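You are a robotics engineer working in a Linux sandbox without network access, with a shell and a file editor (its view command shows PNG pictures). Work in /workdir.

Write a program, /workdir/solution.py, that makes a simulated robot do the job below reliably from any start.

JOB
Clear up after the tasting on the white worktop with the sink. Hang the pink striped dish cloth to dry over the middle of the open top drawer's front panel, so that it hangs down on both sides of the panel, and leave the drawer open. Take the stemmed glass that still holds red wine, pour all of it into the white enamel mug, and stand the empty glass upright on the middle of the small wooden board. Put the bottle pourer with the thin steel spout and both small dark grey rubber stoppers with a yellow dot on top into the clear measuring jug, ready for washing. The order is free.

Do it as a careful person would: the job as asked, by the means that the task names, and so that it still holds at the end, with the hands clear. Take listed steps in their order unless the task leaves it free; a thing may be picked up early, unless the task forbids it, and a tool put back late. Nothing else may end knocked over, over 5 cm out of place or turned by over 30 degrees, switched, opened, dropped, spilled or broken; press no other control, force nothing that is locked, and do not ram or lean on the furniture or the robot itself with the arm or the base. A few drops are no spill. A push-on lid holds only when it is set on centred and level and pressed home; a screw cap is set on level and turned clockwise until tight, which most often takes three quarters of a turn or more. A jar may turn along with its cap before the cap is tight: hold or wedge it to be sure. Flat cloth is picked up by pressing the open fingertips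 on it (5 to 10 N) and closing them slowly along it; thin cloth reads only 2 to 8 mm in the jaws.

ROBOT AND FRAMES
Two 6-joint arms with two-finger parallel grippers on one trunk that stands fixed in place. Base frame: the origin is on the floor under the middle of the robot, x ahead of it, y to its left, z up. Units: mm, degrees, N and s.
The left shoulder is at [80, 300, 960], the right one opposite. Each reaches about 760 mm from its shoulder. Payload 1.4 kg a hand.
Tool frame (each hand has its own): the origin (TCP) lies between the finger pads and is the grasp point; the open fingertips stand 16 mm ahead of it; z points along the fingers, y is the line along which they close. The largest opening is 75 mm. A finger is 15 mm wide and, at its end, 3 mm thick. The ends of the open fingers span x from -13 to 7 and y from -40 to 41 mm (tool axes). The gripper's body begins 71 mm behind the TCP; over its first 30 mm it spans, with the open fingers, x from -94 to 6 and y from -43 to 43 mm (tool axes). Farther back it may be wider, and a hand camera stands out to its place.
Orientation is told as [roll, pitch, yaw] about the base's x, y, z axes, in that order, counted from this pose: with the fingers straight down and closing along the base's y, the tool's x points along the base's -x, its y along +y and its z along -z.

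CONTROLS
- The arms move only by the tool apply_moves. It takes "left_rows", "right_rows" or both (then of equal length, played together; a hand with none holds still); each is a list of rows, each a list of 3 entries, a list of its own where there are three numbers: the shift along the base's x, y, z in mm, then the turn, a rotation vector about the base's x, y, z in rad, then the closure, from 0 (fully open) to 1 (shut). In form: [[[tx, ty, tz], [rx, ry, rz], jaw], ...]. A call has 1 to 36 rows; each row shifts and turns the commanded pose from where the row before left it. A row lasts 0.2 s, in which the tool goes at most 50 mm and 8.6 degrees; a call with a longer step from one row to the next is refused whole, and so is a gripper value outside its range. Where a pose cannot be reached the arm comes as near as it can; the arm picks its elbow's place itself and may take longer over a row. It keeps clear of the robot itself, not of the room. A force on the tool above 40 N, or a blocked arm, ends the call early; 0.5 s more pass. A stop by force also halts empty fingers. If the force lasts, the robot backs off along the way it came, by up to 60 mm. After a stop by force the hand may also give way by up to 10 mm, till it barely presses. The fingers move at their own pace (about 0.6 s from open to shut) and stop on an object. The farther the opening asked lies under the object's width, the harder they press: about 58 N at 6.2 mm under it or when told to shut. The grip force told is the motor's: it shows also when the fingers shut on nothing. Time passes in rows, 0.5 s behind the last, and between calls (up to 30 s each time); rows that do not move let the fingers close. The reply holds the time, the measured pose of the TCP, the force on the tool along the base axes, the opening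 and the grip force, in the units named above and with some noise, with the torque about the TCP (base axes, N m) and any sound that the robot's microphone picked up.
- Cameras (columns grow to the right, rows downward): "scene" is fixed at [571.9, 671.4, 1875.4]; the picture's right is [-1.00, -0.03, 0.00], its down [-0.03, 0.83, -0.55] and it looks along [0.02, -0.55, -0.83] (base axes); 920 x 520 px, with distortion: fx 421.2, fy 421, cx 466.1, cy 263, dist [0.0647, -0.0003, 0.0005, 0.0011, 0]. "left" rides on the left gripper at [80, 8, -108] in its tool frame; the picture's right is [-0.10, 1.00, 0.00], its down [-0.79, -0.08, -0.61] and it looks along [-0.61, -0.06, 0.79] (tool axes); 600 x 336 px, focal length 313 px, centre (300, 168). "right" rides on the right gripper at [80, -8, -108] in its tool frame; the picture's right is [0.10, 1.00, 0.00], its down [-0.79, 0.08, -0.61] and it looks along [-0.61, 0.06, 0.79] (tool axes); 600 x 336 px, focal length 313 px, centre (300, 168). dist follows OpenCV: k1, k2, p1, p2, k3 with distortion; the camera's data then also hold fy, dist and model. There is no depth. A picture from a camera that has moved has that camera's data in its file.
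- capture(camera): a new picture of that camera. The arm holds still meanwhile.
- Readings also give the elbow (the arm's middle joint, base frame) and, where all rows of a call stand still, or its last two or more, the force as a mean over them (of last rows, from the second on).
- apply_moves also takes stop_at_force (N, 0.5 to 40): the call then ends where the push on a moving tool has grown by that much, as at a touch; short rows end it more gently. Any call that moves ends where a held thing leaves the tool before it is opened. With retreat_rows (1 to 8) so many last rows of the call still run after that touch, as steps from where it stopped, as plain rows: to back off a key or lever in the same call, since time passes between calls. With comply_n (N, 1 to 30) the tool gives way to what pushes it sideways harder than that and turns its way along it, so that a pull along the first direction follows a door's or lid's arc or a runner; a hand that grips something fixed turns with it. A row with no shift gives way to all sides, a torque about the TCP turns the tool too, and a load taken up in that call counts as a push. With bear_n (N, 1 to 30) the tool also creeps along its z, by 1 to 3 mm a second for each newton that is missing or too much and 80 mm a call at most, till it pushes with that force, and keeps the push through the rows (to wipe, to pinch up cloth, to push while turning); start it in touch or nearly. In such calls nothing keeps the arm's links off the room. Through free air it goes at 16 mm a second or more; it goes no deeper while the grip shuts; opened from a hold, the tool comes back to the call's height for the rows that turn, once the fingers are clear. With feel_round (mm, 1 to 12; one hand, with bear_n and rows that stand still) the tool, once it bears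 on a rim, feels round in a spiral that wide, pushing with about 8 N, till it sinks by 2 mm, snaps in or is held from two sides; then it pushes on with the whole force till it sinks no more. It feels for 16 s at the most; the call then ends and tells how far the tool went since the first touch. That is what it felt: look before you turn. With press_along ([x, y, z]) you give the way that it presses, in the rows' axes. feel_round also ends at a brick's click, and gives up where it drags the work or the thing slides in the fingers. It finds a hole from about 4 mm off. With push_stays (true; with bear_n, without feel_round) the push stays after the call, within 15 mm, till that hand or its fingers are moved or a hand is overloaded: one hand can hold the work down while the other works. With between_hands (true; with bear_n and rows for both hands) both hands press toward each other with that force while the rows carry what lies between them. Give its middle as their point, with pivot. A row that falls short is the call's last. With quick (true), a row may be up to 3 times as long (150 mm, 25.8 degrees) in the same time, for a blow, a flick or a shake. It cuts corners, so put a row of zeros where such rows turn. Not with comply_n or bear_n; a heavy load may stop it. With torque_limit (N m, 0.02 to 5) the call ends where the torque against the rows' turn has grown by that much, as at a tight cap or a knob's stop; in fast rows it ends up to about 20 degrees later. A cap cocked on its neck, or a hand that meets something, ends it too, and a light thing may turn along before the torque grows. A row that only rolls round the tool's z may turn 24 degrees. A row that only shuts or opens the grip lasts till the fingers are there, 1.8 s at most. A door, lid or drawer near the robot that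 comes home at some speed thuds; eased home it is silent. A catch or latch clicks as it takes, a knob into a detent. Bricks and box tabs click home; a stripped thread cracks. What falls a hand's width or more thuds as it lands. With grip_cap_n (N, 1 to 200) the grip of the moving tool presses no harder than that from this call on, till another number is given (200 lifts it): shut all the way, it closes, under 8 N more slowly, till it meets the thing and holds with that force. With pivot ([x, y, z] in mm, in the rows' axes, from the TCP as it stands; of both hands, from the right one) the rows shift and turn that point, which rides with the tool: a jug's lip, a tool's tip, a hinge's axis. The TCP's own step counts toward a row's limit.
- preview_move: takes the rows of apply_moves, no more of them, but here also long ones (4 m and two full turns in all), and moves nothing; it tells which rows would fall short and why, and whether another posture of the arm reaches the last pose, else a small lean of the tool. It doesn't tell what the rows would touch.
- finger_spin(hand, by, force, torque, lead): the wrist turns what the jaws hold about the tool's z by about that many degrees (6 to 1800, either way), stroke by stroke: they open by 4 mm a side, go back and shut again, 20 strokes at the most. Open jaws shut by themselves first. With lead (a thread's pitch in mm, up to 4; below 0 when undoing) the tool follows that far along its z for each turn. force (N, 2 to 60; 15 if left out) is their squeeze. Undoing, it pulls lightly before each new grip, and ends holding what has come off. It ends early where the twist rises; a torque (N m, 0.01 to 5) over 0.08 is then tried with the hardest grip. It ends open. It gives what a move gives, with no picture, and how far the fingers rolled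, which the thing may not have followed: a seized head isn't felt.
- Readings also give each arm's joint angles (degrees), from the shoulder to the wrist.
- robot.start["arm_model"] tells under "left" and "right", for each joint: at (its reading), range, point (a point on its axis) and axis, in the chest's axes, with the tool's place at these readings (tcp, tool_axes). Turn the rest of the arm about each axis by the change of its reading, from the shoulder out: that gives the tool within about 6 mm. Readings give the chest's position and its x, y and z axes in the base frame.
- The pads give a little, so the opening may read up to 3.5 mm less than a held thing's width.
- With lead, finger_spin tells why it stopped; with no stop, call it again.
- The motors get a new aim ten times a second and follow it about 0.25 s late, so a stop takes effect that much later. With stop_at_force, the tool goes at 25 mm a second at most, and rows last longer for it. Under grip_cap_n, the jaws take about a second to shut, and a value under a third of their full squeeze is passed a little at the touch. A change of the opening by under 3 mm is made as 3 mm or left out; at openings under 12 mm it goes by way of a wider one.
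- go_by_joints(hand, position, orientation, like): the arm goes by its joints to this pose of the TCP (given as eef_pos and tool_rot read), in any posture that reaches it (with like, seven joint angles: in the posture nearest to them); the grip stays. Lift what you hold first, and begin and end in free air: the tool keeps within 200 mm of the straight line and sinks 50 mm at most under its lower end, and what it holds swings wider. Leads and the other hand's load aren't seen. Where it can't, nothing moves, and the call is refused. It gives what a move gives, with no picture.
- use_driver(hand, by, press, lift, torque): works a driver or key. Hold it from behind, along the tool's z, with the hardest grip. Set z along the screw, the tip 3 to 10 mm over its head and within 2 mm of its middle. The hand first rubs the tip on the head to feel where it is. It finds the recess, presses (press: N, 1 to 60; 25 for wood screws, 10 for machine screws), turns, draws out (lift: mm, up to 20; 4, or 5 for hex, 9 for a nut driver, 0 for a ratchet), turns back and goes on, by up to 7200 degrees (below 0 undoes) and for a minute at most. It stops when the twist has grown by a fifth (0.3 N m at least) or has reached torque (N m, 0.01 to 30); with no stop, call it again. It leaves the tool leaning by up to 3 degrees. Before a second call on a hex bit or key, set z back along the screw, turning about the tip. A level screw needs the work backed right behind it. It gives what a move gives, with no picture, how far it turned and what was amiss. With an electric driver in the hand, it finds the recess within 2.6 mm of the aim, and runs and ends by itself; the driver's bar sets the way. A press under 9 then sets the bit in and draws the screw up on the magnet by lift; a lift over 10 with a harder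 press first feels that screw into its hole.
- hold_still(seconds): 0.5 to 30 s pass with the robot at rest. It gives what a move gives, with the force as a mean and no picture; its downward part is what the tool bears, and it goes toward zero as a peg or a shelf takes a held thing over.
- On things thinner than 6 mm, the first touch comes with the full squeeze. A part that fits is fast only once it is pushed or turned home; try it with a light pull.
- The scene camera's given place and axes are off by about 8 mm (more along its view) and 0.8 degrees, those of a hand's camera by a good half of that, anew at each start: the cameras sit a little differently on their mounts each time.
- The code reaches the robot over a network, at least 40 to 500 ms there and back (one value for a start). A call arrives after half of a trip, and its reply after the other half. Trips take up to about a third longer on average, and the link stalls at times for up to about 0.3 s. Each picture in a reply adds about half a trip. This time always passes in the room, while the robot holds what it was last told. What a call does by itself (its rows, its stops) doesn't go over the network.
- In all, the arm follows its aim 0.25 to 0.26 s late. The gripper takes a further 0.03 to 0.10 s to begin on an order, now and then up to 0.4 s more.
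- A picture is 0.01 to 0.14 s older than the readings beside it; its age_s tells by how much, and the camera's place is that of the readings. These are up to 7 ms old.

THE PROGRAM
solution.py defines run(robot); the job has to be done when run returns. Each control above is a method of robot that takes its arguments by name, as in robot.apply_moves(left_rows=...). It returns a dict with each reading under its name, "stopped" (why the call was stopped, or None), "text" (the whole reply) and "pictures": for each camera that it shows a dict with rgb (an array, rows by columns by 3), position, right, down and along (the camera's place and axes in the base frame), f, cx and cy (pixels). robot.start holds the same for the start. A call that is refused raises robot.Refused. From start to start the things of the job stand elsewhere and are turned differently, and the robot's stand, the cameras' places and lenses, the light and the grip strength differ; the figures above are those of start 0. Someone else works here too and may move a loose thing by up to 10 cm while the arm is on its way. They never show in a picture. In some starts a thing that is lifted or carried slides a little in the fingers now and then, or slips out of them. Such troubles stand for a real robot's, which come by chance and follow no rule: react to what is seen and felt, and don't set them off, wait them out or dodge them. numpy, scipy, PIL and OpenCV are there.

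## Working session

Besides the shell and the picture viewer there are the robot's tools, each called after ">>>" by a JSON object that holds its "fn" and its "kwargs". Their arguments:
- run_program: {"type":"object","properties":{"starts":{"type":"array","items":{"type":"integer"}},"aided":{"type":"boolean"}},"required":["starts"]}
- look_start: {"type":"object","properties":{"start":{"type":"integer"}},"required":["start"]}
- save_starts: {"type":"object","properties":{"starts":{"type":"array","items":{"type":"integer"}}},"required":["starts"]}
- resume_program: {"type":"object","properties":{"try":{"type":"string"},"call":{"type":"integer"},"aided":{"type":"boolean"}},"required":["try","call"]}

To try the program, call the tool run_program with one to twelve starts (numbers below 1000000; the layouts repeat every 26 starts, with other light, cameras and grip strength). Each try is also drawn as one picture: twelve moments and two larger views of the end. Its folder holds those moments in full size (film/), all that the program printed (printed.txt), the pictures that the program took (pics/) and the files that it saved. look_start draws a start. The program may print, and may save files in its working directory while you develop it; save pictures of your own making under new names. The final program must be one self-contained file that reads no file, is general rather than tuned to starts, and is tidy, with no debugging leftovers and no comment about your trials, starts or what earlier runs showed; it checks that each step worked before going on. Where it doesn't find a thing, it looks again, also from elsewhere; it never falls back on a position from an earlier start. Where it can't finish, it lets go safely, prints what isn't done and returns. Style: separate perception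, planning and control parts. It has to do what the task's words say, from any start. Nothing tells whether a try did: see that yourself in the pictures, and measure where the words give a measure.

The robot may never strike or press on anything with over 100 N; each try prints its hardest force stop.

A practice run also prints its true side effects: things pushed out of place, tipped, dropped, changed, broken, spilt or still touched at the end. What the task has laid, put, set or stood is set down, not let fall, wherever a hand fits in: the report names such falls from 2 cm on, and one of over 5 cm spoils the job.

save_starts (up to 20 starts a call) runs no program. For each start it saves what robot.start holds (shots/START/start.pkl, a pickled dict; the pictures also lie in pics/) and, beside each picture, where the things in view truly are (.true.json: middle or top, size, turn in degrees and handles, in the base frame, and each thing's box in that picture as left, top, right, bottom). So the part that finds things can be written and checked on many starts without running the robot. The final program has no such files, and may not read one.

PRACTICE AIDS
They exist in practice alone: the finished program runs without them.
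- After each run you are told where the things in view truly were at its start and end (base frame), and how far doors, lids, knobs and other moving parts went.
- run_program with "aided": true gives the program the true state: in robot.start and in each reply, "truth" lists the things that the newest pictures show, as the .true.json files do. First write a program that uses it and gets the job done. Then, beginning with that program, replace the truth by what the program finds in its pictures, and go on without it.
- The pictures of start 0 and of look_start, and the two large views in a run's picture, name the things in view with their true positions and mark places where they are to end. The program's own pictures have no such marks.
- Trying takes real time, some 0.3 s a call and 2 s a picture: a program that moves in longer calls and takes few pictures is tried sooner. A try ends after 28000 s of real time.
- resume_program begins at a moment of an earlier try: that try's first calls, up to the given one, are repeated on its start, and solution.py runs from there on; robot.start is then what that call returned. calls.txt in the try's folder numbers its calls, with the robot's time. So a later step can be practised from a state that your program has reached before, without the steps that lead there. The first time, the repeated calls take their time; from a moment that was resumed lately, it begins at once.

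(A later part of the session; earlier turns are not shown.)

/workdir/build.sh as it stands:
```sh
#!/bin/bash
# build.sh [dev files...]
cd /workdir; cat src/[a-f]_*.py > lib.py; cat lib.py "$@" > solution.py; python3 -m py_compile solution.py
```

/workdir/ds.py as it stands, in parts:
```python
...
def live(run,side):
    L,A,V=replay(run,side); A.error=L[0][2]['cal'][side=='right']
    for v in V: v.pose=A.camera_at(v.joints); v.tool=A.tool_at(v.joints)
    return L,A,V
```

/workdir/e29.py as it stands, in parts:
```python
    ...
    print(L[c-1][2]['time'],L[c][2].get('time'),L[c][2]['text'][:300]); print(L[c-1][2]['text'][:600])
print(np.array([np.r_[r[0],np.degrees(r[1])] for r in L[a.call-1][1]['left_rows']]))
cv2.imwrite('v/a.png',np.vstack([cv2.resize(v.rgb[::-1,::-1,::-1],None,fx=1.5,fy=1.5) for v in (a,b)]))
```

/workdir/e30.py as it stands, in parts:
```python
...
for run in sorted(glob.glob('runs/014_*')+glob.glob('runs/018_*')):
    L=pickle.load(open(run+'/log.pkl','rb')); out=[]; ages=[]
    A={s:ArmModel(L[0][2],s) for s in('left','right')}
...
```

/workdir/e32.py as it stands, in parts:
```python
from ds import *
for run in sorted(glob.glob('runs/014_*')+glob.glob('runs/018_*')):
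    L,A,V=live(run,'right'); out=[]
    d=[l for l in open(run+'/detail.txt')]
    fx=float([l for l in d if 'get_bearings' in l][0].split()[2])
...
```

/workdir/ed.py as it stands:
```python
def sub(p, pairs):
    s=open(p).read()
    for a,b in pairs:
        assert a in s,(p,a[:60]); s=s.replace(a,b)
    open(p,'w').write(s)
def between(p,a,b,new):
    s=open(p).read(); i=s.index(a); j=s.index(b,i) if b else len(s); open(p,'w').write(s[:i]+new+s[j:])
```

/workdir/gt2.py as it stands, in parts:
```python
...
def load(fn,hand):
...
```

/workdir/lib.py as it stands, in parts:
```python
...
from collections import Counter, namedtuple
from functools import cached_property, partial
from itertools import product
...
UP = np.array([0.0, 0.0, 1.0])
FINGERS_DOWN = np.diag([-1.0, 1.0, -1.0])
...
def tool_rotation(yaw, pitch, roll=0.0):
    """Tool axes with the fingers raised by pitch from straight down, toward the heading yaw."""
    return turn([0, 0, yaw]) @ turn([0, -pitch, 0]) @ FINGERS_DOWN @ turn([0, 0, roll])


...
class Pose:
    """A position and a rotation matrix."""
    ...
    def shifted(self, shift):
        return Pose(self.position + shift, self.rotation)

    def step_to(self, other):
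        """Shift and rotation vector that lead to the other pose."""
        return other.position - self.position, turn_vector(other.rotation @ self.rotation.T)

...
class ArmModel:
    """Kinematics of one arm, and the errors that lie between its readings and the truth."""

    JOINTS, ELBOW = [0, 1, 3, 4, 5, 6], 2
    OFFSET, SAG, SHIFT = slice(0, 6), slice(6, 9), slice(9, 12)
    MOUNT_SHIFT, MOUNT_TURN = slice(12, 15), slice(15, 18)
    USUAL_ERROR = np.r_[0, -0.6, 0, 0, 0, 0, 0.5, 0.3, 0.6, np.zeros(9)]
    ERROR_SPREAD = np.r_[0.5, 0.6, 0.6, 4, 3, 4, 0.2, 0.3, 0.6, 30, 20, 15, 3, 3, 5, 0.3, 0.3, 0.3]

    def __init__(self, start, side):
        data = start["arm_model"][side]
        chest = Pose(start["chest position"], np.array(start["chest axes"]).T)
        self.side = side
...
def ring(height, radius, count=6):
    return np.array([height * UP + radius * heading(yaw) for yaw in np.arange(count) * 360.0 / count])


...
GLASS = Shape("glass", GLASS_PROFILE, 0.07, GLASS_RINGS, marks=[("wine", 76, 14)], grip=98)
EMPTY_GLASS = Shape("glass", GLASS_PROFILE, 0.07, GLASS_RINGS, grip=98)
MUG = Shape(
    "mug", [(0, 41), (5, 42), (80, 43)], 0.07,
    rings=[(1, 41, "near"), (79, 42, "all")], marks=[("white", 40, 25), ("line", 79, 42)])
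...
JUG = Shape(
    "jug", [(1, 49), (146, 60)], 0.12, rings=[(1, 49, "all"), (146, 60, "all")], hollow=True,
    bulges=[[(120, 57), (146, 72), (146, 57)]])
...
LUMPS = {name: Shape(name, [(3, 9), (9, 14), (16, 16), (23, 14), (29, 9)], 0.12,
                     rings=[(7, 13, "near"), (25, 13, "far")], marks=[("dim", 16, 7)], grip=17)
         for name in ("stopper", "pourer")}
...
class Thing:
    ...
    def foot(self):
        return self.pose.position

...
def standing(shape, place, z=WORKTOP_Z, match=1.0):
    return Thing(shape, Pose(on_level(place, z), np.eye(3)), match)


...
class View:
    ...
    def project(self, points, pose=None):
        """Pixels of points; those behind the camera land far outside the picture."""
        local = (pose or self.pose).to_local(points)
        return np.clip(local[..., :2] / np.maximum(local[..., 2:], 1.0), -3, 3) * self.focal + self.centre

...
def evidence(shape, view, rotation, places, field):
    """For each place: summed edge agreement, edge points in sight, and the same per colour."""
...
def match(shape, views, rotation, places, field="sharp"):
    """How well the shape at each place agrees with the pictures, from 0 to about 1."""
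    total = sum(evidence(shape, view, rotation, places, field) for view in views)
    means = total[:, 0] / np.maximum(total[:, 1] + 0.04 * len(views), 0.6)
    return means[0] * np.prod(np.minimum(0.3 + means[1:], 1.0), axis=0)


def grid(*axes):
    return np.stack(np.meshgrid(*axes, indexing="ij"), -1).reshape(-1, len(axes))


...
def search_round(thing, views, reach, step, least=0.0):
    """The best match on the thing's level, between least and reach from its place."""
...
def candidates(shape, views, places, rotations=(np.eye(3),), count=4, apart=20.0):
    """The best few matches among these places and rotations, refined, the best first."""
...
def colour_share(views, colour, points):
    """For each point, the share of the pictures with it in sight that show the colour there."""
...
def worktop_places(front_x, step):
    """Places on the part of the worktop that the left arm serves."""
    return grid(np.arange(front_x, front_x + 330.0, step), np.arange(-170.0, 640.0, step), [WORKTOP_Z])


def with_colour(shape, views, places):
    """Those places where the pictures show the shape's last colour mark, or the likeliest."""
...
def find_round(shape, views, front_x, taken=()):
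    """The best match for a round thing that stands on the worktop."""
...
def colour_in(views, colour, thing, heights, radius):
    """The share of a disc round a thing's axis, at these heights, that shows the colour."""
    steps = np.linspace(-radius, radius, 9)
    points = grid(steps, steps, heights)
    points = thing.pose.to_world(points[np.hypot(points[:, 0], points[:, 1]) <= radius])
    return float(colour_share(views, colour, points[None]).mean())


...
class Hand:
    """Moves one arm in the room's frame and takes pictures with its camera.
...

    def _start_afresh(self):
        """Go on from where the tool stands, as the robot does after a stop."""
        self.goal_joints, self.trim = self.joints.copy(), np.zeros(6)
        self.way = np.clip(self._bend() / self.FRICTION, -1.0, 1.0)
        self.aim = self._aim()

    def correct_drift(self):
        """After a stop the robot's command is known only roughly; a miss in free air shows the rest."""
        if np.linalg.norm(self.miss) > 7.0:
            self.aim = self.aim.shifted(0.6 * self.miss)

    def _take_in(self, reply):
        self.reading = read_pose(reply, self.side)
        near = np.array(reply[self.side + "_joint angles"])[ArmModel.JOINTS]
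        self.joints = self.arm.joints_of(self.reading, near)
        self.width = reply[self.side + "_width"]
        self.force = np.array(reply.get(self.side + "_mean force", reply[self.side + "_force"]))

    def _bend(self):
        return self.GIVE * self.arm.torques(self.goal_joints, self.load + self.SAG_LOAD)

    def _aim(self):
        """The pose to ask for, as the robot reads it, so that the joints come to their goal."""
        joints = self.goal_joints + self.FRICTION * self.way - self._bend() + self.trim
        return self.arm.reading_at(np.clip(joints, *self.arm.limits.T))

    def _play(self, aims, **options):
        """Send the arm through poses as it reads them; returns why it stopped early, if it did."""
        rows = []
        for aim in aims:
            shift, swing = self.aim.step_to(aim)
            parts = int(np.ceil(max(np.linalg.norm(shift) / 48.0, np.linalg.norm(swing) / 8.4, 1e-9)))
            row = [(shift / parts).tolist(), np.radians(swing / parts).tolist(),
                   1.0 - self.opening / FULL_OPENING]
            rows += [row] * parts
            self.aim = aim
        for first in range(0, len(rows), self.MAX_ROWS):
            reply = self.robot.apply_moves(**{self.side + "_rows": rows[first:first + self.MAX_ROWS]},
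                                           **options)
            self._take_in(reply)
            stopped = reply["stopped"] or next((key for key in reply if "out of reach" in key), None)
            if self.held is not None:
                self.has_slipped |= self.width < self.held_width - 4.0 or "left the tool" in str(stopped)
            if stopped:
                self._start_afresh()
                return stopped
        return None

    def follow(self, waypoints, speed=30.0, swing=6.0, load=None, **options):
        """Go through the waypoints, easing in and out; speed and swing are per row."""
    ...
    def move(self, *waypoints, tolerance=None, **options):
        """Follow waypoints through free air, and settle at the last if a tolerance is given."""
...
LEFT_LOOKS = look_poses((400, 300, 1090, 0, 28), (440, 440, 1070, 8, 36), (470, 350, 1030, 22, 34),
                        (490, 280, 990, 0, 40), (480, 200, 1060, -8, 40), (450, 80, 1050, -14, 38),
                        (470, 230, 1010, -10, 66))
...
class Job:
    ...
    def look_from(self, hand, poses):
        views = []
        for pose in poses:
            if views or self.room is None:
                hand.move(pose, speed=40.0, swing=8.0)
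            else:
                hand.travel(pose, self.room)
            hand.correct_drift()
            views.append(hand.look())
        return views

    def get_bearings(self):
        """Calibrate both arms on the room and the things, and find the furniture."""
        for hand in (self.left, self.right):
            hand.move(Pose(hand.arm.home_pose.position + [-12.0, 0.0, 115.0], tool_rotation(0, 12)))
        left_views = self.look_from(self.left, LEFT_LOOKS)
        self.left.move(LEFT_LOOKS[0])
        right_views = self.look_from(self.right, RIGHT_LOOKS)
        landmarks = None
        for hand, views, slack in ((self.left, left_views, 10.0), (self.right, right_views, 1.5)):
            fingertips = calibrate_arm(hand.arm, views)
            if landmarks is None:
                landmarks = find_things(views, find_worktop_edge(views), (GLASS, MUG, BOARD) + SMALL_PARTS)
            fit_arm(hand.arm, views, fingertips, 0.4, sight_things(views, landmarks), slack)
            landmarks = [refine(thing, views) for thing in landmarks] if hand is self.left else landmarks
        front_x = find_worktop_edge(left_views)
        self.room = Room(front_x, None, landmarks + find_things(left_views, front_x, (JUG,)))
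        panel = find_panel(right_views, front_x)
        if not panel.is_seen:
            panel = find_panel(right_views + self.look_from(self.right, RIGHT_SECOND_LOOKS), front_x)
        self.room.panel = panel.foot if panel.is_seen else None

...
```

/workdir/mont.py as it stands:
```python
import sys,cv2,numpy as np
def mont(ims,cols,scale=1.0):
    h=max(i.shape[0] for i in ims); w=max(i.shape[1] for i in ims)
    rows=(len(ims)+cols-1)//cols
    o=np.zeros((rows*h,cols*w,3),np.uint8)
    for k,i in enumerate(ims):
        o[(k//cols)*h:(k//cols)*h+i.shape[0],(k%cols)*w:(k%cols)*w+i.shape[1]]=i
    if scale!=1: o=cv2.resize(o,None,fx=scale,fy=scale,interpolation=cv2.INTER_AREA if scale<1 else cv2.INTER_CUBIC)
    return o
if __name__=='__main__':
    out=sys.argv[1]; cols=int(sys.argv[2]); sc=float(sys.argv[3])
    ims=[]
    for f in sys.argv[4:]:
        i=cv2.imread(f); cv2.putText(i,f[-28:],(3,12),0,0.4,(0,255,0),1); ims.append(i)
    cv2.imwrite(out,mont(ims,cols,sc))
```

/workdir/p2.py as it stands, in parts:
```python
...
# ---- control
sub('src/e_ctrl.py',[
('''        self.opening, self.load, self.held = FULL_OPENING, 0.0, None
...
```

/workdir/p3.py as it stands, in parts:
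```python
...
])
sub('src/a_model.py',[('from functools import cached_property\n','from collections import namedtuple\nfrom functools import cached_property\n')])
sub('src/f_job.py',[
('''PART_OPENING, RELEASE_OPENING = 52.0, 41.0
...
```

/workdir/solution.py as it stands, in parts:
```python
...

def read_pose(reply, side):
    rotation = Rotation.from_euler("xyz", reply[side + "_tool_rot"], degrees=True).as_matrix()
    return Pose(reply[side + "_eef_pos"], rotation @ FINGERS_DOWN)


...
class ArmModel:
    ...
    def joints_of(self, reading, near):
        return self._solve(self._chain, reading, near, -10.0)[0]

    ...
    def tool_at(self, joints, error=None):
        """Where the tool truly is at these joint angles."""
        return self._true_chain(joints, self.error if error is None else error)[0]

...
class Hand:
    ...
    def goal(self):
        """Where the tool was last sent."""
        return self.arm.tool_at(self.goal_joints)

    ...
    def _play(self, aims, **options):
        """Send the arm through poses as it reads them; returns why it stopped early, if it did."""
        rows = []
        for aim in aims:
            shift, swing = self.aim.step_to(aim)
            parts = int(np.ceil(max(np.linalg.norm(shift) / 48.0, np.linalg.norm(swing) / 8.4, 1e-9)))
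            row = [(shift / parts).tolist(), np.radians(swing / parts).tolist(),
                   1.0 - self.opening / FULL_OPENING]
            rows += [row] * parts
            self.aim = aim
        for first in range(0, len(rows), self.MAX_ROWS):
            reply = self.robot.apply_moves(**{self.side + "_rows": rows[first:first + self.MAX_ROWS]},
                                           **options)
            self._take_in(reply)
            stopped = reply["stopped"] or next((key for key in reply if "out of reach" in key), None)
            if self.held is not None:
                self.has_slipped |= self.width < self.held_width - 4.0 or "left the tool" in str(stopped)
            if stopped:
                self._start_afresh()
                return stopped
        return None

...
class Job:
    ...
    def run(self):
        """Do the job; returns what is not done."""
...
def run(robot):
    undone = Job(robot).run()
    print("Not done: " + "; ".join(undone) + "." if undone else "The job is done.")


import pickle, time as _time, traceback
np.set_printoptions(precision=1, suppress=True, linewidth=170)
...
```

View /workdir/v/b.png

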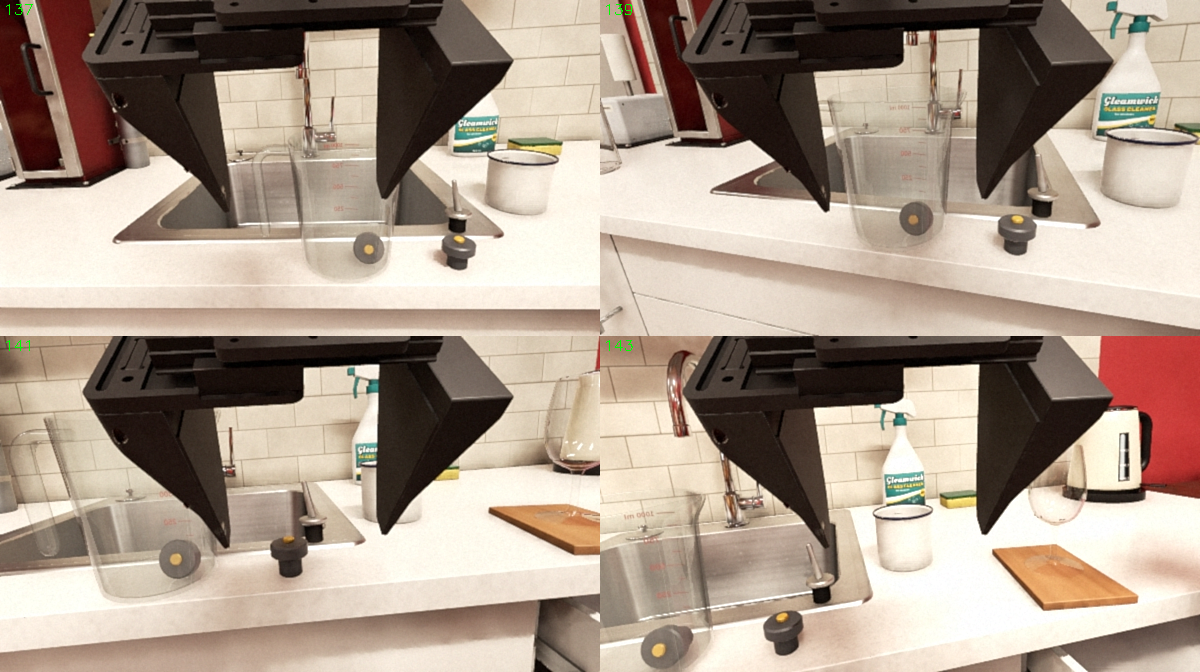

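```bash
cd /workdir; cat > rp.py <<'E'
"""Replay a run's own solution.py against its log; hook(J, index) is called after each call."""
import pickle,sys,os,numpy as np
np.set_printoptions(precision=1,suppress=True,linewidth=190)
class Done(BaseException): pass
class Fake:
    class Refused(Exception): pass
    def __init__(s,L,hook,upto): s.L=L; s.i=0; s.start=L[0][2]; s.hook=hook; s.upto=upto
    def __getattr__(s,name):
        def call(**k):
            s.i+=1
            if s.i>s.upto or s.i>=len(s.L): raise Done
            n,kk,r=s.L[s.i]; assert n==name,(s.i,n,name)
            s.hook(s.i,name,k,r); return r
        return call
def replay_job(run,hook,upto=10**9,src=None):
    L=pickle.load(open(run+'/log.pkl','rb')); G={}
    s=open(src or run+'/solution.py').read(); s=s.split('import pickle, time')[0]
    exec(s,G); box=[]
    F=Fake(L,lambda i,n,k,r:hook(box[0],G,i,n,k,r),upto); box.append(G['Job'](F))
    try: print(box[0].run())
    except Done: pass
    return box[0],G
E
cat > e33.py <<'E'
from rp import *
def hook(J,G,i,n,k,r):
    if n=='apply_moves' and 'left_rows' in k and (i in(3,5,7,9,11,13,62,64,66,68,70,72,114,115,123,133,135,137) or 168<=i<=181 or 204<=i<=216):
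        h=J.left; rd=G['read_pose'](r,'left'); q=h.arm.joints_of(rd,h.joints); qa=h.arm.joints_of(h.aim,q)
        print(i,'aim-read',h.aim.position-rd.position,'miss',h.arm.tool_at(q).position-h.goal.position,'lag',h.goal_joints-q,'aimq-q',qa-q,'trim',h.trim,'way',h.way)
replay_job('runs/021_start305',hook,217)
E
timeout 570 python3 -u e33.py | sed 's/  */ /g'
```

```text
3 aim-read [-0.2 -0.7 5. ] miss [-0.9 -1.1 1.7] lag [-0.1 0.4 -0.1 0. 0.3 0.1] aimq-q [ 0.1 -0.4 -0.5 0.1 0.1 0.4] trim [0. 0. 0. 0. 0. 0.] way [ 1. -1. -1. 0.5 -0.6 1. ]
5 aim-read [4.8 1. 1.4] miss [-1.2 1.5 -1.8] lag [ 0.2 -0.2 -0.1 -0.2 -0. 0.1] aimq-q [ 0. 0.5 -0.6 -0.6 -0.3 -0.2] trim [0. 0. 0. 0. 0. 0.] way [-1. 1. -1. -1. -1. -1.]
7 aim-read [ 2.1 -1.4 -4.3] miss [ 0.1 0.7 -0.1] lag [ 0.2 0.2 -0.3 0.4 0.2 0.2] aimq-q [ 0.4 0.8 -0.2 -0.1 0.5 0.5] trim [0. 0. 0. 0. 0. 0.] way [ 1. 1. 0.6 -1. 1. 1. ]
9 aim-read [-0.6 -2.1 1.3] miss [0.7 0.1 1.7] lag [-0. 0.2 -0. 0.3 -0.1 0.1] aimq-q [ 0.2 -0.4 0.3 -0.2 -0.3 -0.2] trim [0. 0. 0. 0. 0. 0.] way [ 1. -0.7 1. -1. -1. -1. ]
11 aim-read [ 0.8 -1.6 -0.2] miss [ 0.5 0.3 -1.6] lag [ 0.1 0.1 -0.6 0.6 0.2 -0. ] aimq-q [ 0.3 0.7 -1. 0.8 0.5 0.3] trim [0. 0. 0. 0. 0. 0.] way [ 1. 1. -1. 1. 1. 1.]
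13 aim-read [ 1. -1.8 -2. ] miss [-0.2 0.1 0.1] lag [ 0.1 0.4 -0.6 0.5 0.2 -0. ] aimq-q [ 0.3 1. -1. 0.7 0.4 0.3] trim [0. 0. 0. 0. 0. 0.] way [ 1. 1. -1. 1. 1. 1.]
Trouble: the glass slipped in the fingers.
62 aim-read [ 2.6 1.6 12.7] miss [ -1. -0.2 -14.8] lag [-0. -1.2 -1.5 0.1 0. 0.2] aimq-q [-0.2 -0.5 -2. 0.3 0. -0.1] trim [0. 0. 0. 0. 0. 0.] way [-1. 1. -1. 1. -0.1 -1. ]
64 aim-read [5.2 1.9 3.8] miss [-1.3 0.5 -4.9] lag [-0.2 -1.9 2.2 -2.8 -0.7 0.2] aimq-q [-0.4 -1.3 1.8 -3.2 -1. -0.1] trim [0. 0. 0. 0. 0. 0.] way [-1. 1. -1. -1. -1. -1.]
66 aim-read [ 2.9 -1.6 -0.9] miss [-0.1 1. -3. ] lag [ 0.6 -1.8 2.4 -2.6 1.1 -0.1] aimq-q [ 0.8 -1.2 2.4 -3. 1.3 0.2] trim [0. 0. 0. 0. 0. 0.] way [ 1. 1. 0.2 -1. 1. 1. ]
68 aim-read [ 1.9 -3. 4.5] miss [-1.5 1. -2. ] lag [ 0.2 -1.3 2.1 -2.9 0.2 -0.1] aimq-q [ 0.4 -1.9 2.4 -3.3 -0. -0.4] trim [0. 0. 0. 0. 0. 0.] way [ 1. -0.7 1. -1. -1. -1. ]
70 aim-read [ 1.6 -1.5 4.5] miss [-0. 0.1 -6.7] lag [ 0.1 -1.9 1.9 -2.3 0.3 -0.2] aimq-q [ 0.3 -1.3 1.4 -2.1 0.6 0.1] trim [0. 0. 0. 0. 0. 0.] way [ 1. 1. -1. 1. 1. 1.]
72 aim-read [ 1.9 -1.9 1.6] miss [-0.9 0.2 -4. ] lag [ 0.3 -2. 2.8 -3.1 0.9 -0.4] aimq-q [ 0.5 -1.4 2.3 -2.9 1.2 -0.1] trim [0. 0. 0. 0. 0. 0.] way [ 1. 1. -1. 1. 1. 1.]
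114 aim-read [-2.9 4.2 45.3] miss [ -1.1 -1.4 -13.5] lag [ 0.5 -1.2 -0.9 2.4 2.8 0.1] aimq-q [ 0.3 -2.7 -1.8 0.8 2.5 0.7] trim [ 0. 0. 0.1 -0.4 0. 0. ] way [-1. -1. -1. 1. -1. 1.]
115 aim-read [-2.9 4. 44.9] miss [ -1.1 -1.3 -13.1] lag [ 0.5 -1.2 -0.9 2.3 2.8 0.1] aimq-q [ 0.3 -2.6 -1.7 0.8 2.5 0.7] trim [ 0. 0. 0.1 -0.4 0. 0. ] way [-1. -1. -1. 1. -1. 1.]
123 aim-read [ 0.4 -2.8 45.8] miss [ -0.2 1. -20.1] lag [ 0.4 -1.5 1.8 -4. 1.6 0.3] aimq-q [ 0.6 -2.6 1. -5.4 1.8 0.1] trim [ 0. 0. 0.1 -0.3 0. 0. ] way [ 1. -0.3 -1. 1. 1. -1. ]
133 aim-read [-0. -0.1 12.8] miss [-0.2 0.4 1.3] lag [-0. 0.2 0.5 -1.1 -0.2 0.1] aimq-q [-0.1 -0.9 1.6 -4. -0.2 0.1] trim [ 0. -0.3 0.8 -2.3 -0. -0. ] way [-0.2 -1. 1. -1. -0.3 -0. ]
Trouble: the stopper is no longer where it was found.
168 aim-read [ 5.6 1.4 -0.5] miss [-1.6 -0.5 -1.2] lag [-0.2 -2.6 5.6 -5.6 -0.3 -0.1] aimq-q [-0.4 -2. 5.1 -6.1 -0.6 -0.4] trim [ 0. -0. 0. -0. 0. -0.] way [-1. 1. -1. -1. -1. -1.]
169 aim-read [ 2.9 1.6 12. ] miss [-1.3 0.4 -7.7] lag [ 0. -0.7 0. -0.4 0.1 0.2] aimq-q [-0.3 -3. 4.3 -4.9 -0.4 -0.3] trim [-0.1 -1.5 4. -4. -0.3 -0.1] way [-1. -1. 1. -1. -1. -1.]
170 aim-read [ 2.3 1.4 14.5] miss [-0.9 0.3 -4.8] lag [ 0. -0.5 0.2 -0.5 0.1 0.2] aimq-q [-0.2 -3.4 4.6 -5. -0.1 0.1] trim [-0.1 -2. 4. -4. -0.3 -0.1] way [-0.6 -1. 1. -1. 0.1 0. ]
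171 aim-read [ 2.1 1.2 16.2] miss [-0.8 0.2 -2.3] lag [ 0. -0.2 0.1 -0.4 0.1 0.1] aimq-q [-0.2 -3.5 4.5 -4.9 0.1 0.3] trim [-0.1 -2.5 4. -4. -0.2 -0.1] way [-0.2 -1. 1. -1. 1. 1. ]
173 aim-read [ 2.5 2.2 -2.5] miss [0.4 0.2 5.9] lag [ 0. -0.7 2.8 -2.3 -0. -0. ] aimq-q [-0.3 -2.1 5.6 -5.4 -0.2 -0.1] trim [-0.1 -2. 3.2 -3.2 -0.2 -0.1] way [-1. 1. -1. 1. 0.1 0.1]
174 aim-read [1.5 2. 7. ] miss [ 2. -0.2 4.2] lag [ 0. -0.9 2.5 -1.6 -0. -0. ] aimq-q [-0.3 -3.7 6.9 -6.1 -0.3 -0.1] trim [-0.1 -2. 4. -4. -0.2 -0.1] way [-0.8 -1. 1. -1. -0.1 0.1]
175 aim-read [ 1.8 1.8 11.7] miss [ 1.9 -0.3 7. ] lag [-0. -0.5 2.2 -1.4 -0. -0. ] aimq-q [-0.3 -4. 6.5 -5.9 -0.3 -0.1] trim [-0.1 -2.7 4. -4. -0.2 -0.1] way [-0.8 -1. 1. -1. -0.4 -0. ]
176 aim-read [ 1.5 1.7 13.6] miss [ 2.1 -0.2 8.9] lag [ 0. -0.5 2.7 -1.7 -0. -0. ] aimq-q [-0.3 -4.4 7. -6.2 -0.4 -0.2] trim [-0.1 -3.1 4. -4. -0.2 -0.1] way [-0.9 -1. 1. -1. -0.7 -0.2]
177 aim-read [ 2.1 1.3 14. ] miss [ 1.6 0. 12.8] lag [ 0. 0.4 1.6 -1. -0. -0. ] aimq-q [-0.2 -3.9 5.9 -5.5 -0.4 -0.2] trim [-0.1 -3.5 4. -4. -0.2 -0.1] way [-0.8 -1. 1. -1. -0.9 -0.3]
178 aim-read [2.8 0.3 6.1] miss [ 0.6 0.5 12.6] lag [ 0.1 0.7 1.1 -0.9 0.1 0.2] aimq-q [-0.1 -2.8 5.4 -5.4 -0.3 0. ] trim [-0.1 -3.5 4. -4. -0.2 -0.1] way [-0.6 0.1 1. -1. -0.9 -0.4]
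179 aim-read [ 1.8 0.4 -3.4] miss [ 1.1 -0.7 12.2] lag [-0. 0.6 1.1 -0.7 0.1 -0. ] aimq-q [-0.1 -2. 5.5 -5.3 -0.1 0.2] trim [-0.1 -3.2 4. -4. -0.2 -0.1] way [ 0.1 1. 1. -1. 0.1 1. ]
180 aim-read [ 2.2 1.4 -3.7] miss [ 0.7 -1.7 12.5] lag [-0.1 0.7 1.1 -0.7 0.1 -0.2] aimq-q [-0.2 -1.9 5.4 -5.3 -0. 0.1] trim [-0.1 -3.2 4. -4. -0.2 -0.1] way [ 0.1 1. 1. -1. 0.1 1. ]
181 aim-read [-0.8 1.3 11.1] miss [ 1.1 -1.2 9.8] lag [-0.1 0.1 1.6 -1.1 0.1 -0.2] aimq-q [-0.1 -3.7 5.6 -4.6 -0.1 0. ] trim [-0.1 -2.9 3.7 -3.7 -0.2 -0. ] way [ 0.1 -1. 1. 1. 0.1 1. ]
205 aim-read [ 3.9 0.8 -0.8] miss [-2.6 0.7 -1.8] lag [ 0. -2.4 5.1 -5.2 -0.2 0.1] aimq-q [-0.2 -2. 5. -5.4 -0.4 -0.2] trim [ 0. -0.3 0.4 -0.4 0. 0. ] way [-1. 1. -1. 1. -1. -1.]
206 aim-read [ 2.4 0.1 12.1] miss [-0.1 0.5 -6.3] lag [-0. -0.8 0.4 -0.4 -0.2 0. ] aimq-q [-0.1 -3.2 4.7 -4.9 -0.5 -0.1] trim [ 0. -1.6 4. -4. -0.1 0. ] way [-0.7 -1. 1. -1. -1. -0.5]
207 aim-read [ 2.3 -0.2 12.8] miss [-0.2 0.3 -0.5] lag [-0. -0.3 0.6 -0.6 -0.2 0. ] aimq-q [-0.2 -3.4 4.9 -5.1 -0.7 0. ] trim [ 0. -2.2 4. -4. -0.2 0. ] way [-0.8 -1. 1. -1. -1. -0.1]
209 aim-read [ 5.8 2.5 15.7] miss [ -1.9 -1.3 -14.7] lag [-0.1 -6.4 10.8 -7.5 -0.1 -0. ] aimq-q [ -0.3 -7.5 13.3 -10.4 -0.5 -0.3] trim [ 0. -1.7 3. -3. -0.2 0. ] way [-1. 1. -1. 1. -1. -1.]
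210 aim-read [1.3 1.7 3.2] miss [ 3.4 -0.3 9.1] lag [ 0. -2.6 6.9 -3.8 0.2 -0. ] aimq-q [-0.2 -5.2 10.6 -7.8 -0.3 -0.3] trim [-0. -2.8 4. -4. -0.2 -0. ] way [-1. 0.5 -0.5 0.5 -1. -1. ]
211 aim-read [2.2 1.8 3.8] miss [ 2.6 0.3 30.1] lag [ 0. 0.9 3.6 -1.9 0. 0.2] aimq-q [-0.2 -3.9 8. -6.4 -0.1 -0.1] trim [-0. -4. 4. -4. -0.2 -0. ] way [-0.8 -1. 1. -1. 0.5 -1. ]
212 aim-read [1.8 0.8 4. ] miss [ 3.2 0.9 12.6] lag [ 0.1 -3. 8.4 -4.8 0.1 0.1] aimq-q [-0. -6.2 12.7 -9.3 0.1 0.1] trim [-0. -3.8 4. -4. -0.2 -0. ] way [-0.6 1. 1. -1. 0.6 0.2]
213 aim-read [ 2.2 -0.3 4.6] miss [ 2.8 0. 29.3] lag [-0. -0.4 6.2 -3.5 -0. -0. ] aimq-q [ 0.1 -5.2 10.5 -8. 0.1 0.1] trim [-0. -4. 4. -4. -0.1 -0. ] way [ 0.4 -1. 1. -1. 1. 0.6]
214 aim-read [ 2.2 -0.3 4.4] miss [ 2.8 0. 29.5] lag [-0. -0.4 6.3 -3.6 -0. -0. ] aimq-q [ 0. -5.2 10.6 -8.2 0.1 0.1] trim [-0. -4. 4. -4. -0.1 -0. ] way [ 0.3 -1. 1. -1. 0.9 0.4]
215 aim-read [ 2.2 -0.2 4.4] miss [ 2.8 0. 29.5] lag [-0. -0.4 6.3 -3.7 -0. -0. ] aimq-q [ 0. -5.3 10.7 -8.2 0.1 -0. ] trim [-0. -4. 4. -4. -0.1 -0. ] way [ 0.3 -1. 1. -1. 0.7 0.1]
Trouble: the left hand was stopped: it does not come to its place.
216 aim-read [ 2.6 -0.1 3. ] miss [-1.2 -0.7 -4.2] lag [-0.2 -1.8 1.7 -2.2 -0.2 -0.1] aimq-q [ 0. -1.6 1.7 -2.4 0.1 0.2] trim [-0. -0.5 0.5 -0.5 -0. -0. ] way [ 1. 1. -1. 1. 1. 1.]
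```

```bash
cd /workdir; cat > x8.py <<'E'
def experiment(robot):
    h = Hand(robot, 'left')
    h.move(Pose(h.pose.position + [-12.0, 0.0, 115.0], tool_rotation(0, 12)))
    def tour(tag):
        out = []
        for p in LEFT_LOOKS[1:4] + LEFT_LOOKS[:1]:
            h.move(p); out.append(np.r_[h.goal.step_to(h.pose)])
        print(tag, np.mean(out, 0))
    def sync():
        near = h.joints
        rot = Rotation.from_matrix(h.aim.rotation @ FINGERS_DOWN).as_euler('xyz', degrees=True)
        before = h.reading; t0 = robot.log[-1][2].get('time')
        r = robot.go_by_joints(hand='left', position=h.aim.position.tolist(), orientation=rot.tolist(), like=np.insert(near, 2, 0.0).tolist())
        h._take_in(r); print('sync moved', *before.step_to(h.reading), 'aim-read', *h.reading.step_to(h.aim), 'dt', r['time'] - t0, r['stopped'])
        return r
    tour('base'); tour('base')
    r = sync(); print([l for l in r['text'].split('\n') if not l.startswith(('left_', 'right_', 'chest'))]); tour('synced')
    h._take_in(robot.apply_moves(left_rows=[[[5, 0, -10], [0, 0.05, 0], 0.0]])); tour('offset')
    sync(); tour('synced')
    for pose in (Pose([600, 230, 1130], tool_rotation(-10, 80)), Pose([560, 300, 1060], tool_rotation(0, 45))):
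        h.move(pose)
        print(h.follow([pose.shifted([-30, 0, 50])], speed=8., stop_at_force=0.5)); print('after stop', h.miss)
        sync(); tour('stop+sync')
    h.move(Pose([600, 230, 1130], tool_rotation(-10, 80)))
    print(h.follow([h.goal.shifted([-30, 0, 50])], speed=8., stop_at_force=0.5)); tour('stop only')
E
./build.sh src/dev_log.py x8.py
```

```text
(no output)
```

>>> {"fn": "run_program", "kwargs": {"starts": [305], "aided": true}}

```text
start 305: the program ran to its end; ended at 88 s after 44 calls; force stops 0; side effects: none; picture: runs/022_start305/film.png
truly, at the start (base frame, mm): dish cloth middle [721.0, -199.0, 911.0], its own corners [[563.0, -354.0, 907.0], [865.0, -357.0, 911.0], [873.0, -53.0, 911.0], [571.0, -51.0, 910.0]], 100% lying open; used tasting glass middle [650.0, 200.0, 986.0], turned 0.0 degrees; enamel mug middle [785.0, 190.0, 950.0], turned 0.0 degrees; wooden box lid middle [696.0, 40.0, 915.0], turned -13.0 degrees; vacuum stopper middle [610.0, 280.0, 927.0], turned 0.0 degrees; measuring jug middle [626.0, 475.0, 984.0], turned 90.0 degrees; vacuum stopper middle [610.0, 340.0, 927.0], turned 0.0 degrees; bottle pourer middle [687.0, 310.0, 948.0], turned 0.0 degrees; top drawer middle [674.0, -209.0, 787.0], slid to 150.0 (shut 0.0, open 475.0); opened wine bottle middle [355.0, -665.0, 1030.0], turned 180.0 degrees; opened wine bottle middle [245.0, -665.0, 1030.0], turned 180.0 degrees
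truly, at the end (base frame, mm): dish cloth middle [721.0, -199.0, 911.0], its own corners [[563.0, -354.0, 907.0], [865.0, -357.0, 911.0], [873.0, -53.0, 911.0], [571.0, -51.0, 910.0]], 100% lying open; used tasting glass middle [650.0, 200.0, 986.0], turned 0.0 degrees; enamel mug middle [785.0, 190.0, 950.0], turned 0.0 degrees; wooden box lid middle [696.0, 40.0, 915.0], turned -13.0 degrees; vacuum stopper middle [610.0, 280.0, 927.0], turned 0.0 degrees; measuring jug middle [626.0, 475.0, 984.0], turned 90.0 degrees; vacuum stopper middle [610.0, 340.0, 927.0], turned 0.0 degrees; bottle pourer middle [687.0, 310.0, 948.0], turned 0.0 degrees; top drawer middle [674.0, -209.0, 787.0], slid to 150.0 (shut 0.0, open 475.0); opened wine bottle middle [355.0, -665.0, 1030.0], turned 180.0 degrees; opened wine bottle middle [245.0, -665.0, 1030.0], turned 180.0 degrees
truly, parts that move: top drawer slides from 0 (shut) to 475 (open) mm: 150 at the start, 150 to 150 on the way, 150 at the end
base [-0.1  0.4  1.  -0.  -0.2 -0.1]
base [ 0.2  0.3  0.3 -0.  -0.1 -0. ]
sync moved [0.  0.  0.1] [0. 0. 0.] aim-read [-0.9  0.8  2.6] [ 0.  -0.1 -0.2] dt 0.7999999999999972 None
['time: 20.4']
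synced [-0.5  0.4  0.9 -0.  -0.1  0. ]
offset [ 5.3  0.6 -9.5 -0.3  2.5 -0.1]
sync moved [-4.   0.1 13.1] [-0.2 -2.8  0.1] aim-read [-0.8  0.1  0.7] [ 0.  -0.2 -0.2] dt 0.8000000000000043 None
synced [ 0.2  0.2  1.3  0.1 -0.2 -0.1]
  [stopped] 26 stopped in row 1 (left hand): the force on the tool changed by as much as was asked; the commanded pose now lies on the row's line, as far along as the tool got
stopped in row 1 (left hand): the force on the tool changed by as much as was asked; the commanded pose now lies on the row's line, as far along as the tool got
after stop [0. 0. 0.]
sync moved [ 0.1 -0.1 -0.2] [-0.   0.  -0.1] aim-read [-0.1  0.1  0.2] [ 0.  -0.   0.1] dt 0.7999999999999972 None
stop+sync [ 0.1  0.2  0.8 -0.1 -0.3 -0. ]
  [stopped] 33 stopped in row 1 (left hand): the force on the tool changed by as much as was asked; the commanded pose now lies on the row's line, as far along as the tool got
stopped in row 1 (left hand): the force on the tool changed by as much as was asked; the commanded pose now lies on the row's line, as far along as the tool got
after stop [0. 0. 0.]
sync moved [-0.1 -0.4  0.1] [ 0.1 -0.   0.1] aim-read [ 0.1  0.4 -0.1] [-0.1  0.  -0.1] dt 0.8000000000000114 None
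stop+sync [ 0.3  0.3  0.9  0.1 -0.2  0.1]
  [stopped] 40 stopped in row 1 (left hand): the force on the tool changed by as much as was asked; the commanded pose now lies on the row's line, as far along as the tool got
stopped in row 1 (left hand): the force on the tool changed by as much as was asked; the commanded pose now lies on the row's line, as far along as the tool got
stop only [ 0.3 -1.7  1.2 -0.1 -0.5 -0.5]
```

```bash
cd /workdir; python3 - <<'E'
from ed import *
between('src/e_ctrl.py','    def _start_afresh(self):','    def _take_in(','''    def _start_afresh(self):
        """Go on from where the tool stands, as the robot does after a stop."""
        self.goal_joints, self.trim = self.joints.copy(), np.zeros(6)
        self.way = np.clip(self._bend() / self.FRICTION, -1.0, 1.0)
        self.aim, self.aim_is_sent = self._aim(), False

    def _send_aim(self):
        """Name the aim outright: rows only shift the robot's command, and a stop resets that."""
        angles = Rotation.from_matrix(self.aim.rotation @ FINGERS_DOWN).as_euler("xyz", degrees=True)
        with suppress(self.robot.Refused):
            self._take_in(self.robot.go_by_joints(
                hand=self.side, position=self.aim.position.tolist(), orientation=angles.tolist(),
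                like=np.insert(self.joints, ArmModel.FIXED_JOINT, 0.0).tolist()))
            self.aim_is_sent = True

''')
sub('src/e_ctrl.py',[('''        rows = []
        for aim in aims:
''','''        if not self.aim_is_sent:
            self._send_aim()
        rows = []
        for aim in aims:
''')])
sub('src/a_model.py',[('    JOINTS, ELBOW = [0, 1, 3, 4, 5, 6], 2\n','    JOINTS, FIXED_JOINT = [0, 1, 3, 4, 5, 6], 2\n    ELBOW = 2\n'),
('from functools import','from contextlib import suppress\nfrom functools import')])
sub('src/f_job.py',[('            hand.correct_drift()\n','')])
E
./build.sh; cat > e34.py <<'E'
from ds import *
import lib
def comps(shape,views,place):
    total=sum(evidence(shape,v,np.eye(3),place[None],'sharp') for v in views)
    return (total[:,0]/np.maximum(total[:,1]+0.04*len(views),0.6))[:,0]
ims=[]
for run in sorted(glob.glob('runs/021_*')+glob.glob('runs/014_*')+glob.glob('runs/018_*')):
    L,A,V=live(run,'left'); W=V[:7]
    d=[l for l in open(run+'/detail.txt') if 'get_bearings' in l][0]; fx=float(d.split()[2]); dy=-50*(int(run[-3:])%26 in(6,11,21))
    g=search_round(standing(EMPTY_GLASS,[650+fx-576,200+dy]),W,8.,1.)
    places=with_colour(GLASS,W,worktop_places(fx,5.)); far=places[np.linalg.norm(places-g.foot,axis=1)>30]
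    f=candidates(GLASS,W,far,count=2)[0] if len(far) else None
    m=search_round(standing(MUG,[768+fx-576,190+dy]),W,8.,1.)
    print(run[5:],g.foot,np.round(comps(GLASS,W,g.foot),2).tolist(),'found %.3f'%find_round(GLASS,W,fx).match,'false',f and (f.foot,round(f.match,3)),'mug',np.round(comps(MUG,W,m.foot),2).tolist())
    v=W[4]; c=v.project(g.foot+80*UP); x=int(np.clip(c[0]-40,0,520)); y=int(np.clip(c[1]-50,0,236))
    im=v.rgb[y:y+100,x:x+80,::-1][::-1,::-1].copy(); ims.append(cv2.resize(im,None,fx=2,fy=2,interpolation=cv2.INTER_CUBIC)); cv2.putText(ims[-1],run[-3:],(2,12),0,.5,(0,255,0))
cv2.imwrite('v/a.png',mont(ims,8))
E
timeout 570 python3 -u e34.py
```

```text
014_start208 [650. 200. 910.] [0.16, 0.73] found 0.157 false (array([605.7, 207. , 910. ]), np.float64(0.017)) mug [0.23, 0.65, 0.39]
014_start209 [650. 200. 910.] [0.16, 0.83] found 0.162 false (array([606.7, 207.7, 910. ]), np.float64(0.021)) mug [0.25, 0.65, 0.39]
014_start210 [650. 200. 910.] [0.13, 0.56] found 0.110 false (array([606. , 208.7, 910. ]), np.float64(0.017)) mug [0.19, 0.63, 0.48]
014_start211 [651. 200. 910.] [0.15, 0.7] found 0.147 false (array([696.7, 192. , 910. ]), np.float64(0.029)) mug [0.21, 0.62, 0.33]
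014_start212 [654. 199. 910.] [0.17, 0.86] found 0.169 false (array([608.3, 205.7, 910. ]), np.float64(0.024)) mug [0.26, 0.6, 0.26]
014_start213 [649. 200. 910.] [0.16, 0.78] found 0.164 false (array([606. , 208.7, 910. ]), np.float64(0.022)) mug [0.24, 0.63, 0.41]
014_start215 [648. 201. 910.] [0.13, 0.7] found 0.129 false (array([605. , 208.7, 910. ]), np.float64(0.026)) mug [0.19, 0.61, 0.33]
014_start216 [645. 201. 910.] [0.16, 0.7] found 0.161 false (array([600.3, 210.7, 910. ]), np.float64(0.023)) mug [0.2, 0.64, 0.44]
018_start230 [650. 201. 910.] [0.14, 0.77] found 0.145 false (array([605.3, 206.7, 910. ]), np.float64(0.02)) mug [0.2, 0.55, 0.31]
018_start231 [648. 199. 910.] [0.19, 0.85] found 0.195 false (array([606.3, 207.7, 910. ]), np.float64(0.022)) mug [0.22, 0.65, 0.35]
018_start232 [647. 202. 910.] [0.14, 0.77] found 0.137 false (array([690.3, 189.3, 910. ]), np.float64(0.02)) mug [0.18, 0.62, 0.42]
018_start233 [651. 200. 910.] [0.19, 0.7] found 0.185 false (array([606.3, 209. , 910. ]), np.float64(0.019)) mug [0.24, 0.64, 0.42]
021_start300 [651. 201. 910.] [0.14, 0.82] found 0.143 false (array([606.3, 208. , 910. ]), np.float64(0.023)) mug [0.21, 0.6, 0.41]
021_start301 [653. 200. 910.] [0.15, 0.72] found 0.149 false (array([607.3, 204.3, 910. ]), np.float64(0.016)) mug [0.23, 0.65, 0.37]
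021_start302 [649. 202. 910.] [0.15, 0.76] found 0.151 false (array([605.7, 209.3, 910. ]), np.float64(0.027)) mug [0.19, 0.59, 0.47]
021_start303 [650. 201. 910.] [0.14, 0.17] found 0.067 false (array([606. , 207.3, 910. ]), np.float64(0.02)) mug [0.23, 0.65, 0.28]
021_start304 [646. 201. 910.] [0.14, 0.37] found 0.099 false (array([604.3, 208. , 910. ]), np.float64(0.019)) mug [0.21, 0.64, 0.43]
021_start305 [648. 201. 910.] [0.14, 0.75] found 0.139 false (array([606., 208., 910.]), np.float64(0.025)) mug [0.25, 0.63, 0.36]
021_start306 [650. 198. 910.] [0.15, 0.68] found 0.150 false (array([627.7, 200.7, 910. ]), np.float64(0.032)) mug [0.24, 0.65, 0.38]
021_start307 [657. 150. 910.] [0.13, 0.56] found 0.115 false (array([637.7, 158.7, 910. ]), np.float64(0.042)) mug [0.19, 0.71, 0.29]
021_start308 [652. 201. 910.] [0.12, 0.52] found 0.107 false (array([610., 207., 910.]), np.float64(0.022)) mug [0.18, 0.62, 0.43]
021_start309 [648. 199. 910.] [0.17, 0.78] found 0.172 false (array([683.3, 189.3, 910. ]), np.float64(0.024)) mug [0.2, 0.62, 0.41]
```

View /workdir/v/a.png

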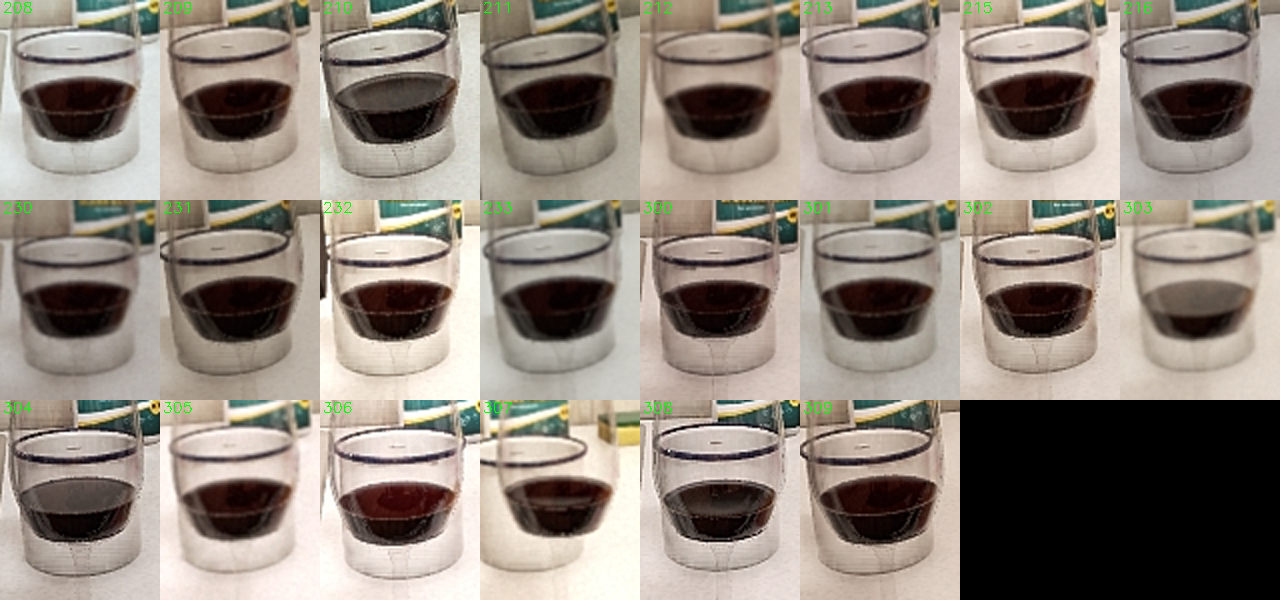

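```bash
cd /workdir; cat > e35.py <<'E'
from ds import *
import lib
opts=[('wine',76,14),('wine',72,8),('wine',69,8),('wine',66,8),('wine',63,6),('dim',76,14)]
print(opts)
for run in sorted(glob.glob('runs/021_*'))+['runs/014_start210']:
    L,A,V=live(run,'left'); W=V[:7]
    d=[l for l in open(run+'/detail.txt') if 'get_bearings' in l][0]; fx=float(d.split()[2]); dy=-50*(int(run[-3:])%26 in(6,11,21))
    g=search_round(standing(EMPTY_GLASS,[650+fx-576,200+dy]),W,8.,1.)
    print(run[5:],[round(float(colour_share(W,c,(g.foot+ring(z,r))[None]).mean()),2) for c,z,r in opts],end=' | jug ')
    # jug contents per survey
    import re
    for l in open(run+'/detail.txt'):
        if ' survey ' in l:
            c=int(l.split()[0][1:]); U=[v for v in V if v.call<=c][-4:]
            m=re.search(r'jug\[ *([\d.]+) +([\d.]+)',l); j=standing(JUG,[float(m[1]),float(m[2])])
            n=3-l.count('stopper')-l.count('pourer')
            steps=np.arange(-34,35,3.); P=j.foot+grid(steps,steps,[4.]); P=P[np.linalg.norm(P[:,:2]-j.foot[:2],axis=1)<36]
            print(f"{n}:{colour_in(U,'dim',j,(10.,18.,26.),36.):.2f}/{match(LUMPS['stopper'],U,np.eye(3),P).max():.2f}",end=' ')
            if c>215: break
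    print()
E
timeout 570 python3 -u e35.py
```

```text
[('wine', 76, 14), ('wine', 72, 8), ('wine', 69, 8), ('wine', 66, 8), ('wine', 63, 6), ('dim', 76, 14)]
021_start300 [0.86, 0.94, 0.83, 0.68, 0.49, 1.0] | jug 0:0.50/0.04 1:0.74/0.24 2:0.56/0.15 3:0.64/0.17 
021_start301 [0.76, 0.95, 0.88, 0.75, 0.58, 1.0] | jug 0:0.17/0.05 1:0.49/0.28 2:0.64/0.14 3:0.90/0.17 
021_start302 [0.8, 0.92, 0.9, 0.78, 0.59, 1.0] | jug 0:0.26/0.05 1:0.42/0.15 2:0.68/0.14 3:0.83/0.23 
021_start303 [0.18, 0.42, 0.54, 0.59, 0.39, 1.0] | jug 0:0.13/0.06 0:0.14/0.05 0:0.17/0.06 0:0.12/0.06 1:0.43/0.13 2:0.77/0.12 3:0.80/0.14 
021_start304 [0.38, 0.65, 0.86, 0.78, 0.55, 1.0] | jug 0:0.40/0.10 0:0.44/0.06 1:0.61/0.19 2:0.84/0.18 3:0.87/0.18 
021_start305 [0.78, 1.0, 0.95, 0.7, 0.48, 1.0] | jug 0:0.13/0.05 0:0.13/0.04 0:0.16/0.07 0:0.12/0.04 1:0.37/0.19 1:0.38/0.20 
021_start306 [0.71, 0.94, 0.97, 0.73, 0.68, 1.0] | jug 0:0.10/0.04 1:0.36/0.24 2:0.60/0.22 3:0.81/0.18 
021_start307 [0.58, 0.87, 0.72, 0.73, 0.54, 1.0] | jug 0:0.07/0.03 0:0.11/0.04 0:0.06/0.02 1:0.41/0.23 0:0.44/0.20 0:0.38/0.24 1:0.59/0.20 2:0.71/0.18 2:0.75/0.16 
021_start308 [0.55, 0.81, 0.8, 0.72, 0.72, 1.0] | jug 0:0.15/0.04 1:0.40/0.21 2:0.71/0.19 3:0.80/0.20 
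021_start309 [0.81, 0.91, 0.92, 0.73, 0.61, 1.0] | jug 0:0.38/0.09 1:0.64/0.23 2:0.85/0.19 3:0.93/0.15 
014_start210 [0.58, 0.73, 0.8, 0.62, 0.52, 1.0] | jug 0:0.45/0.06 1:0.76/0.22 2:0.76/0.14 3:0.82/0.12 
```

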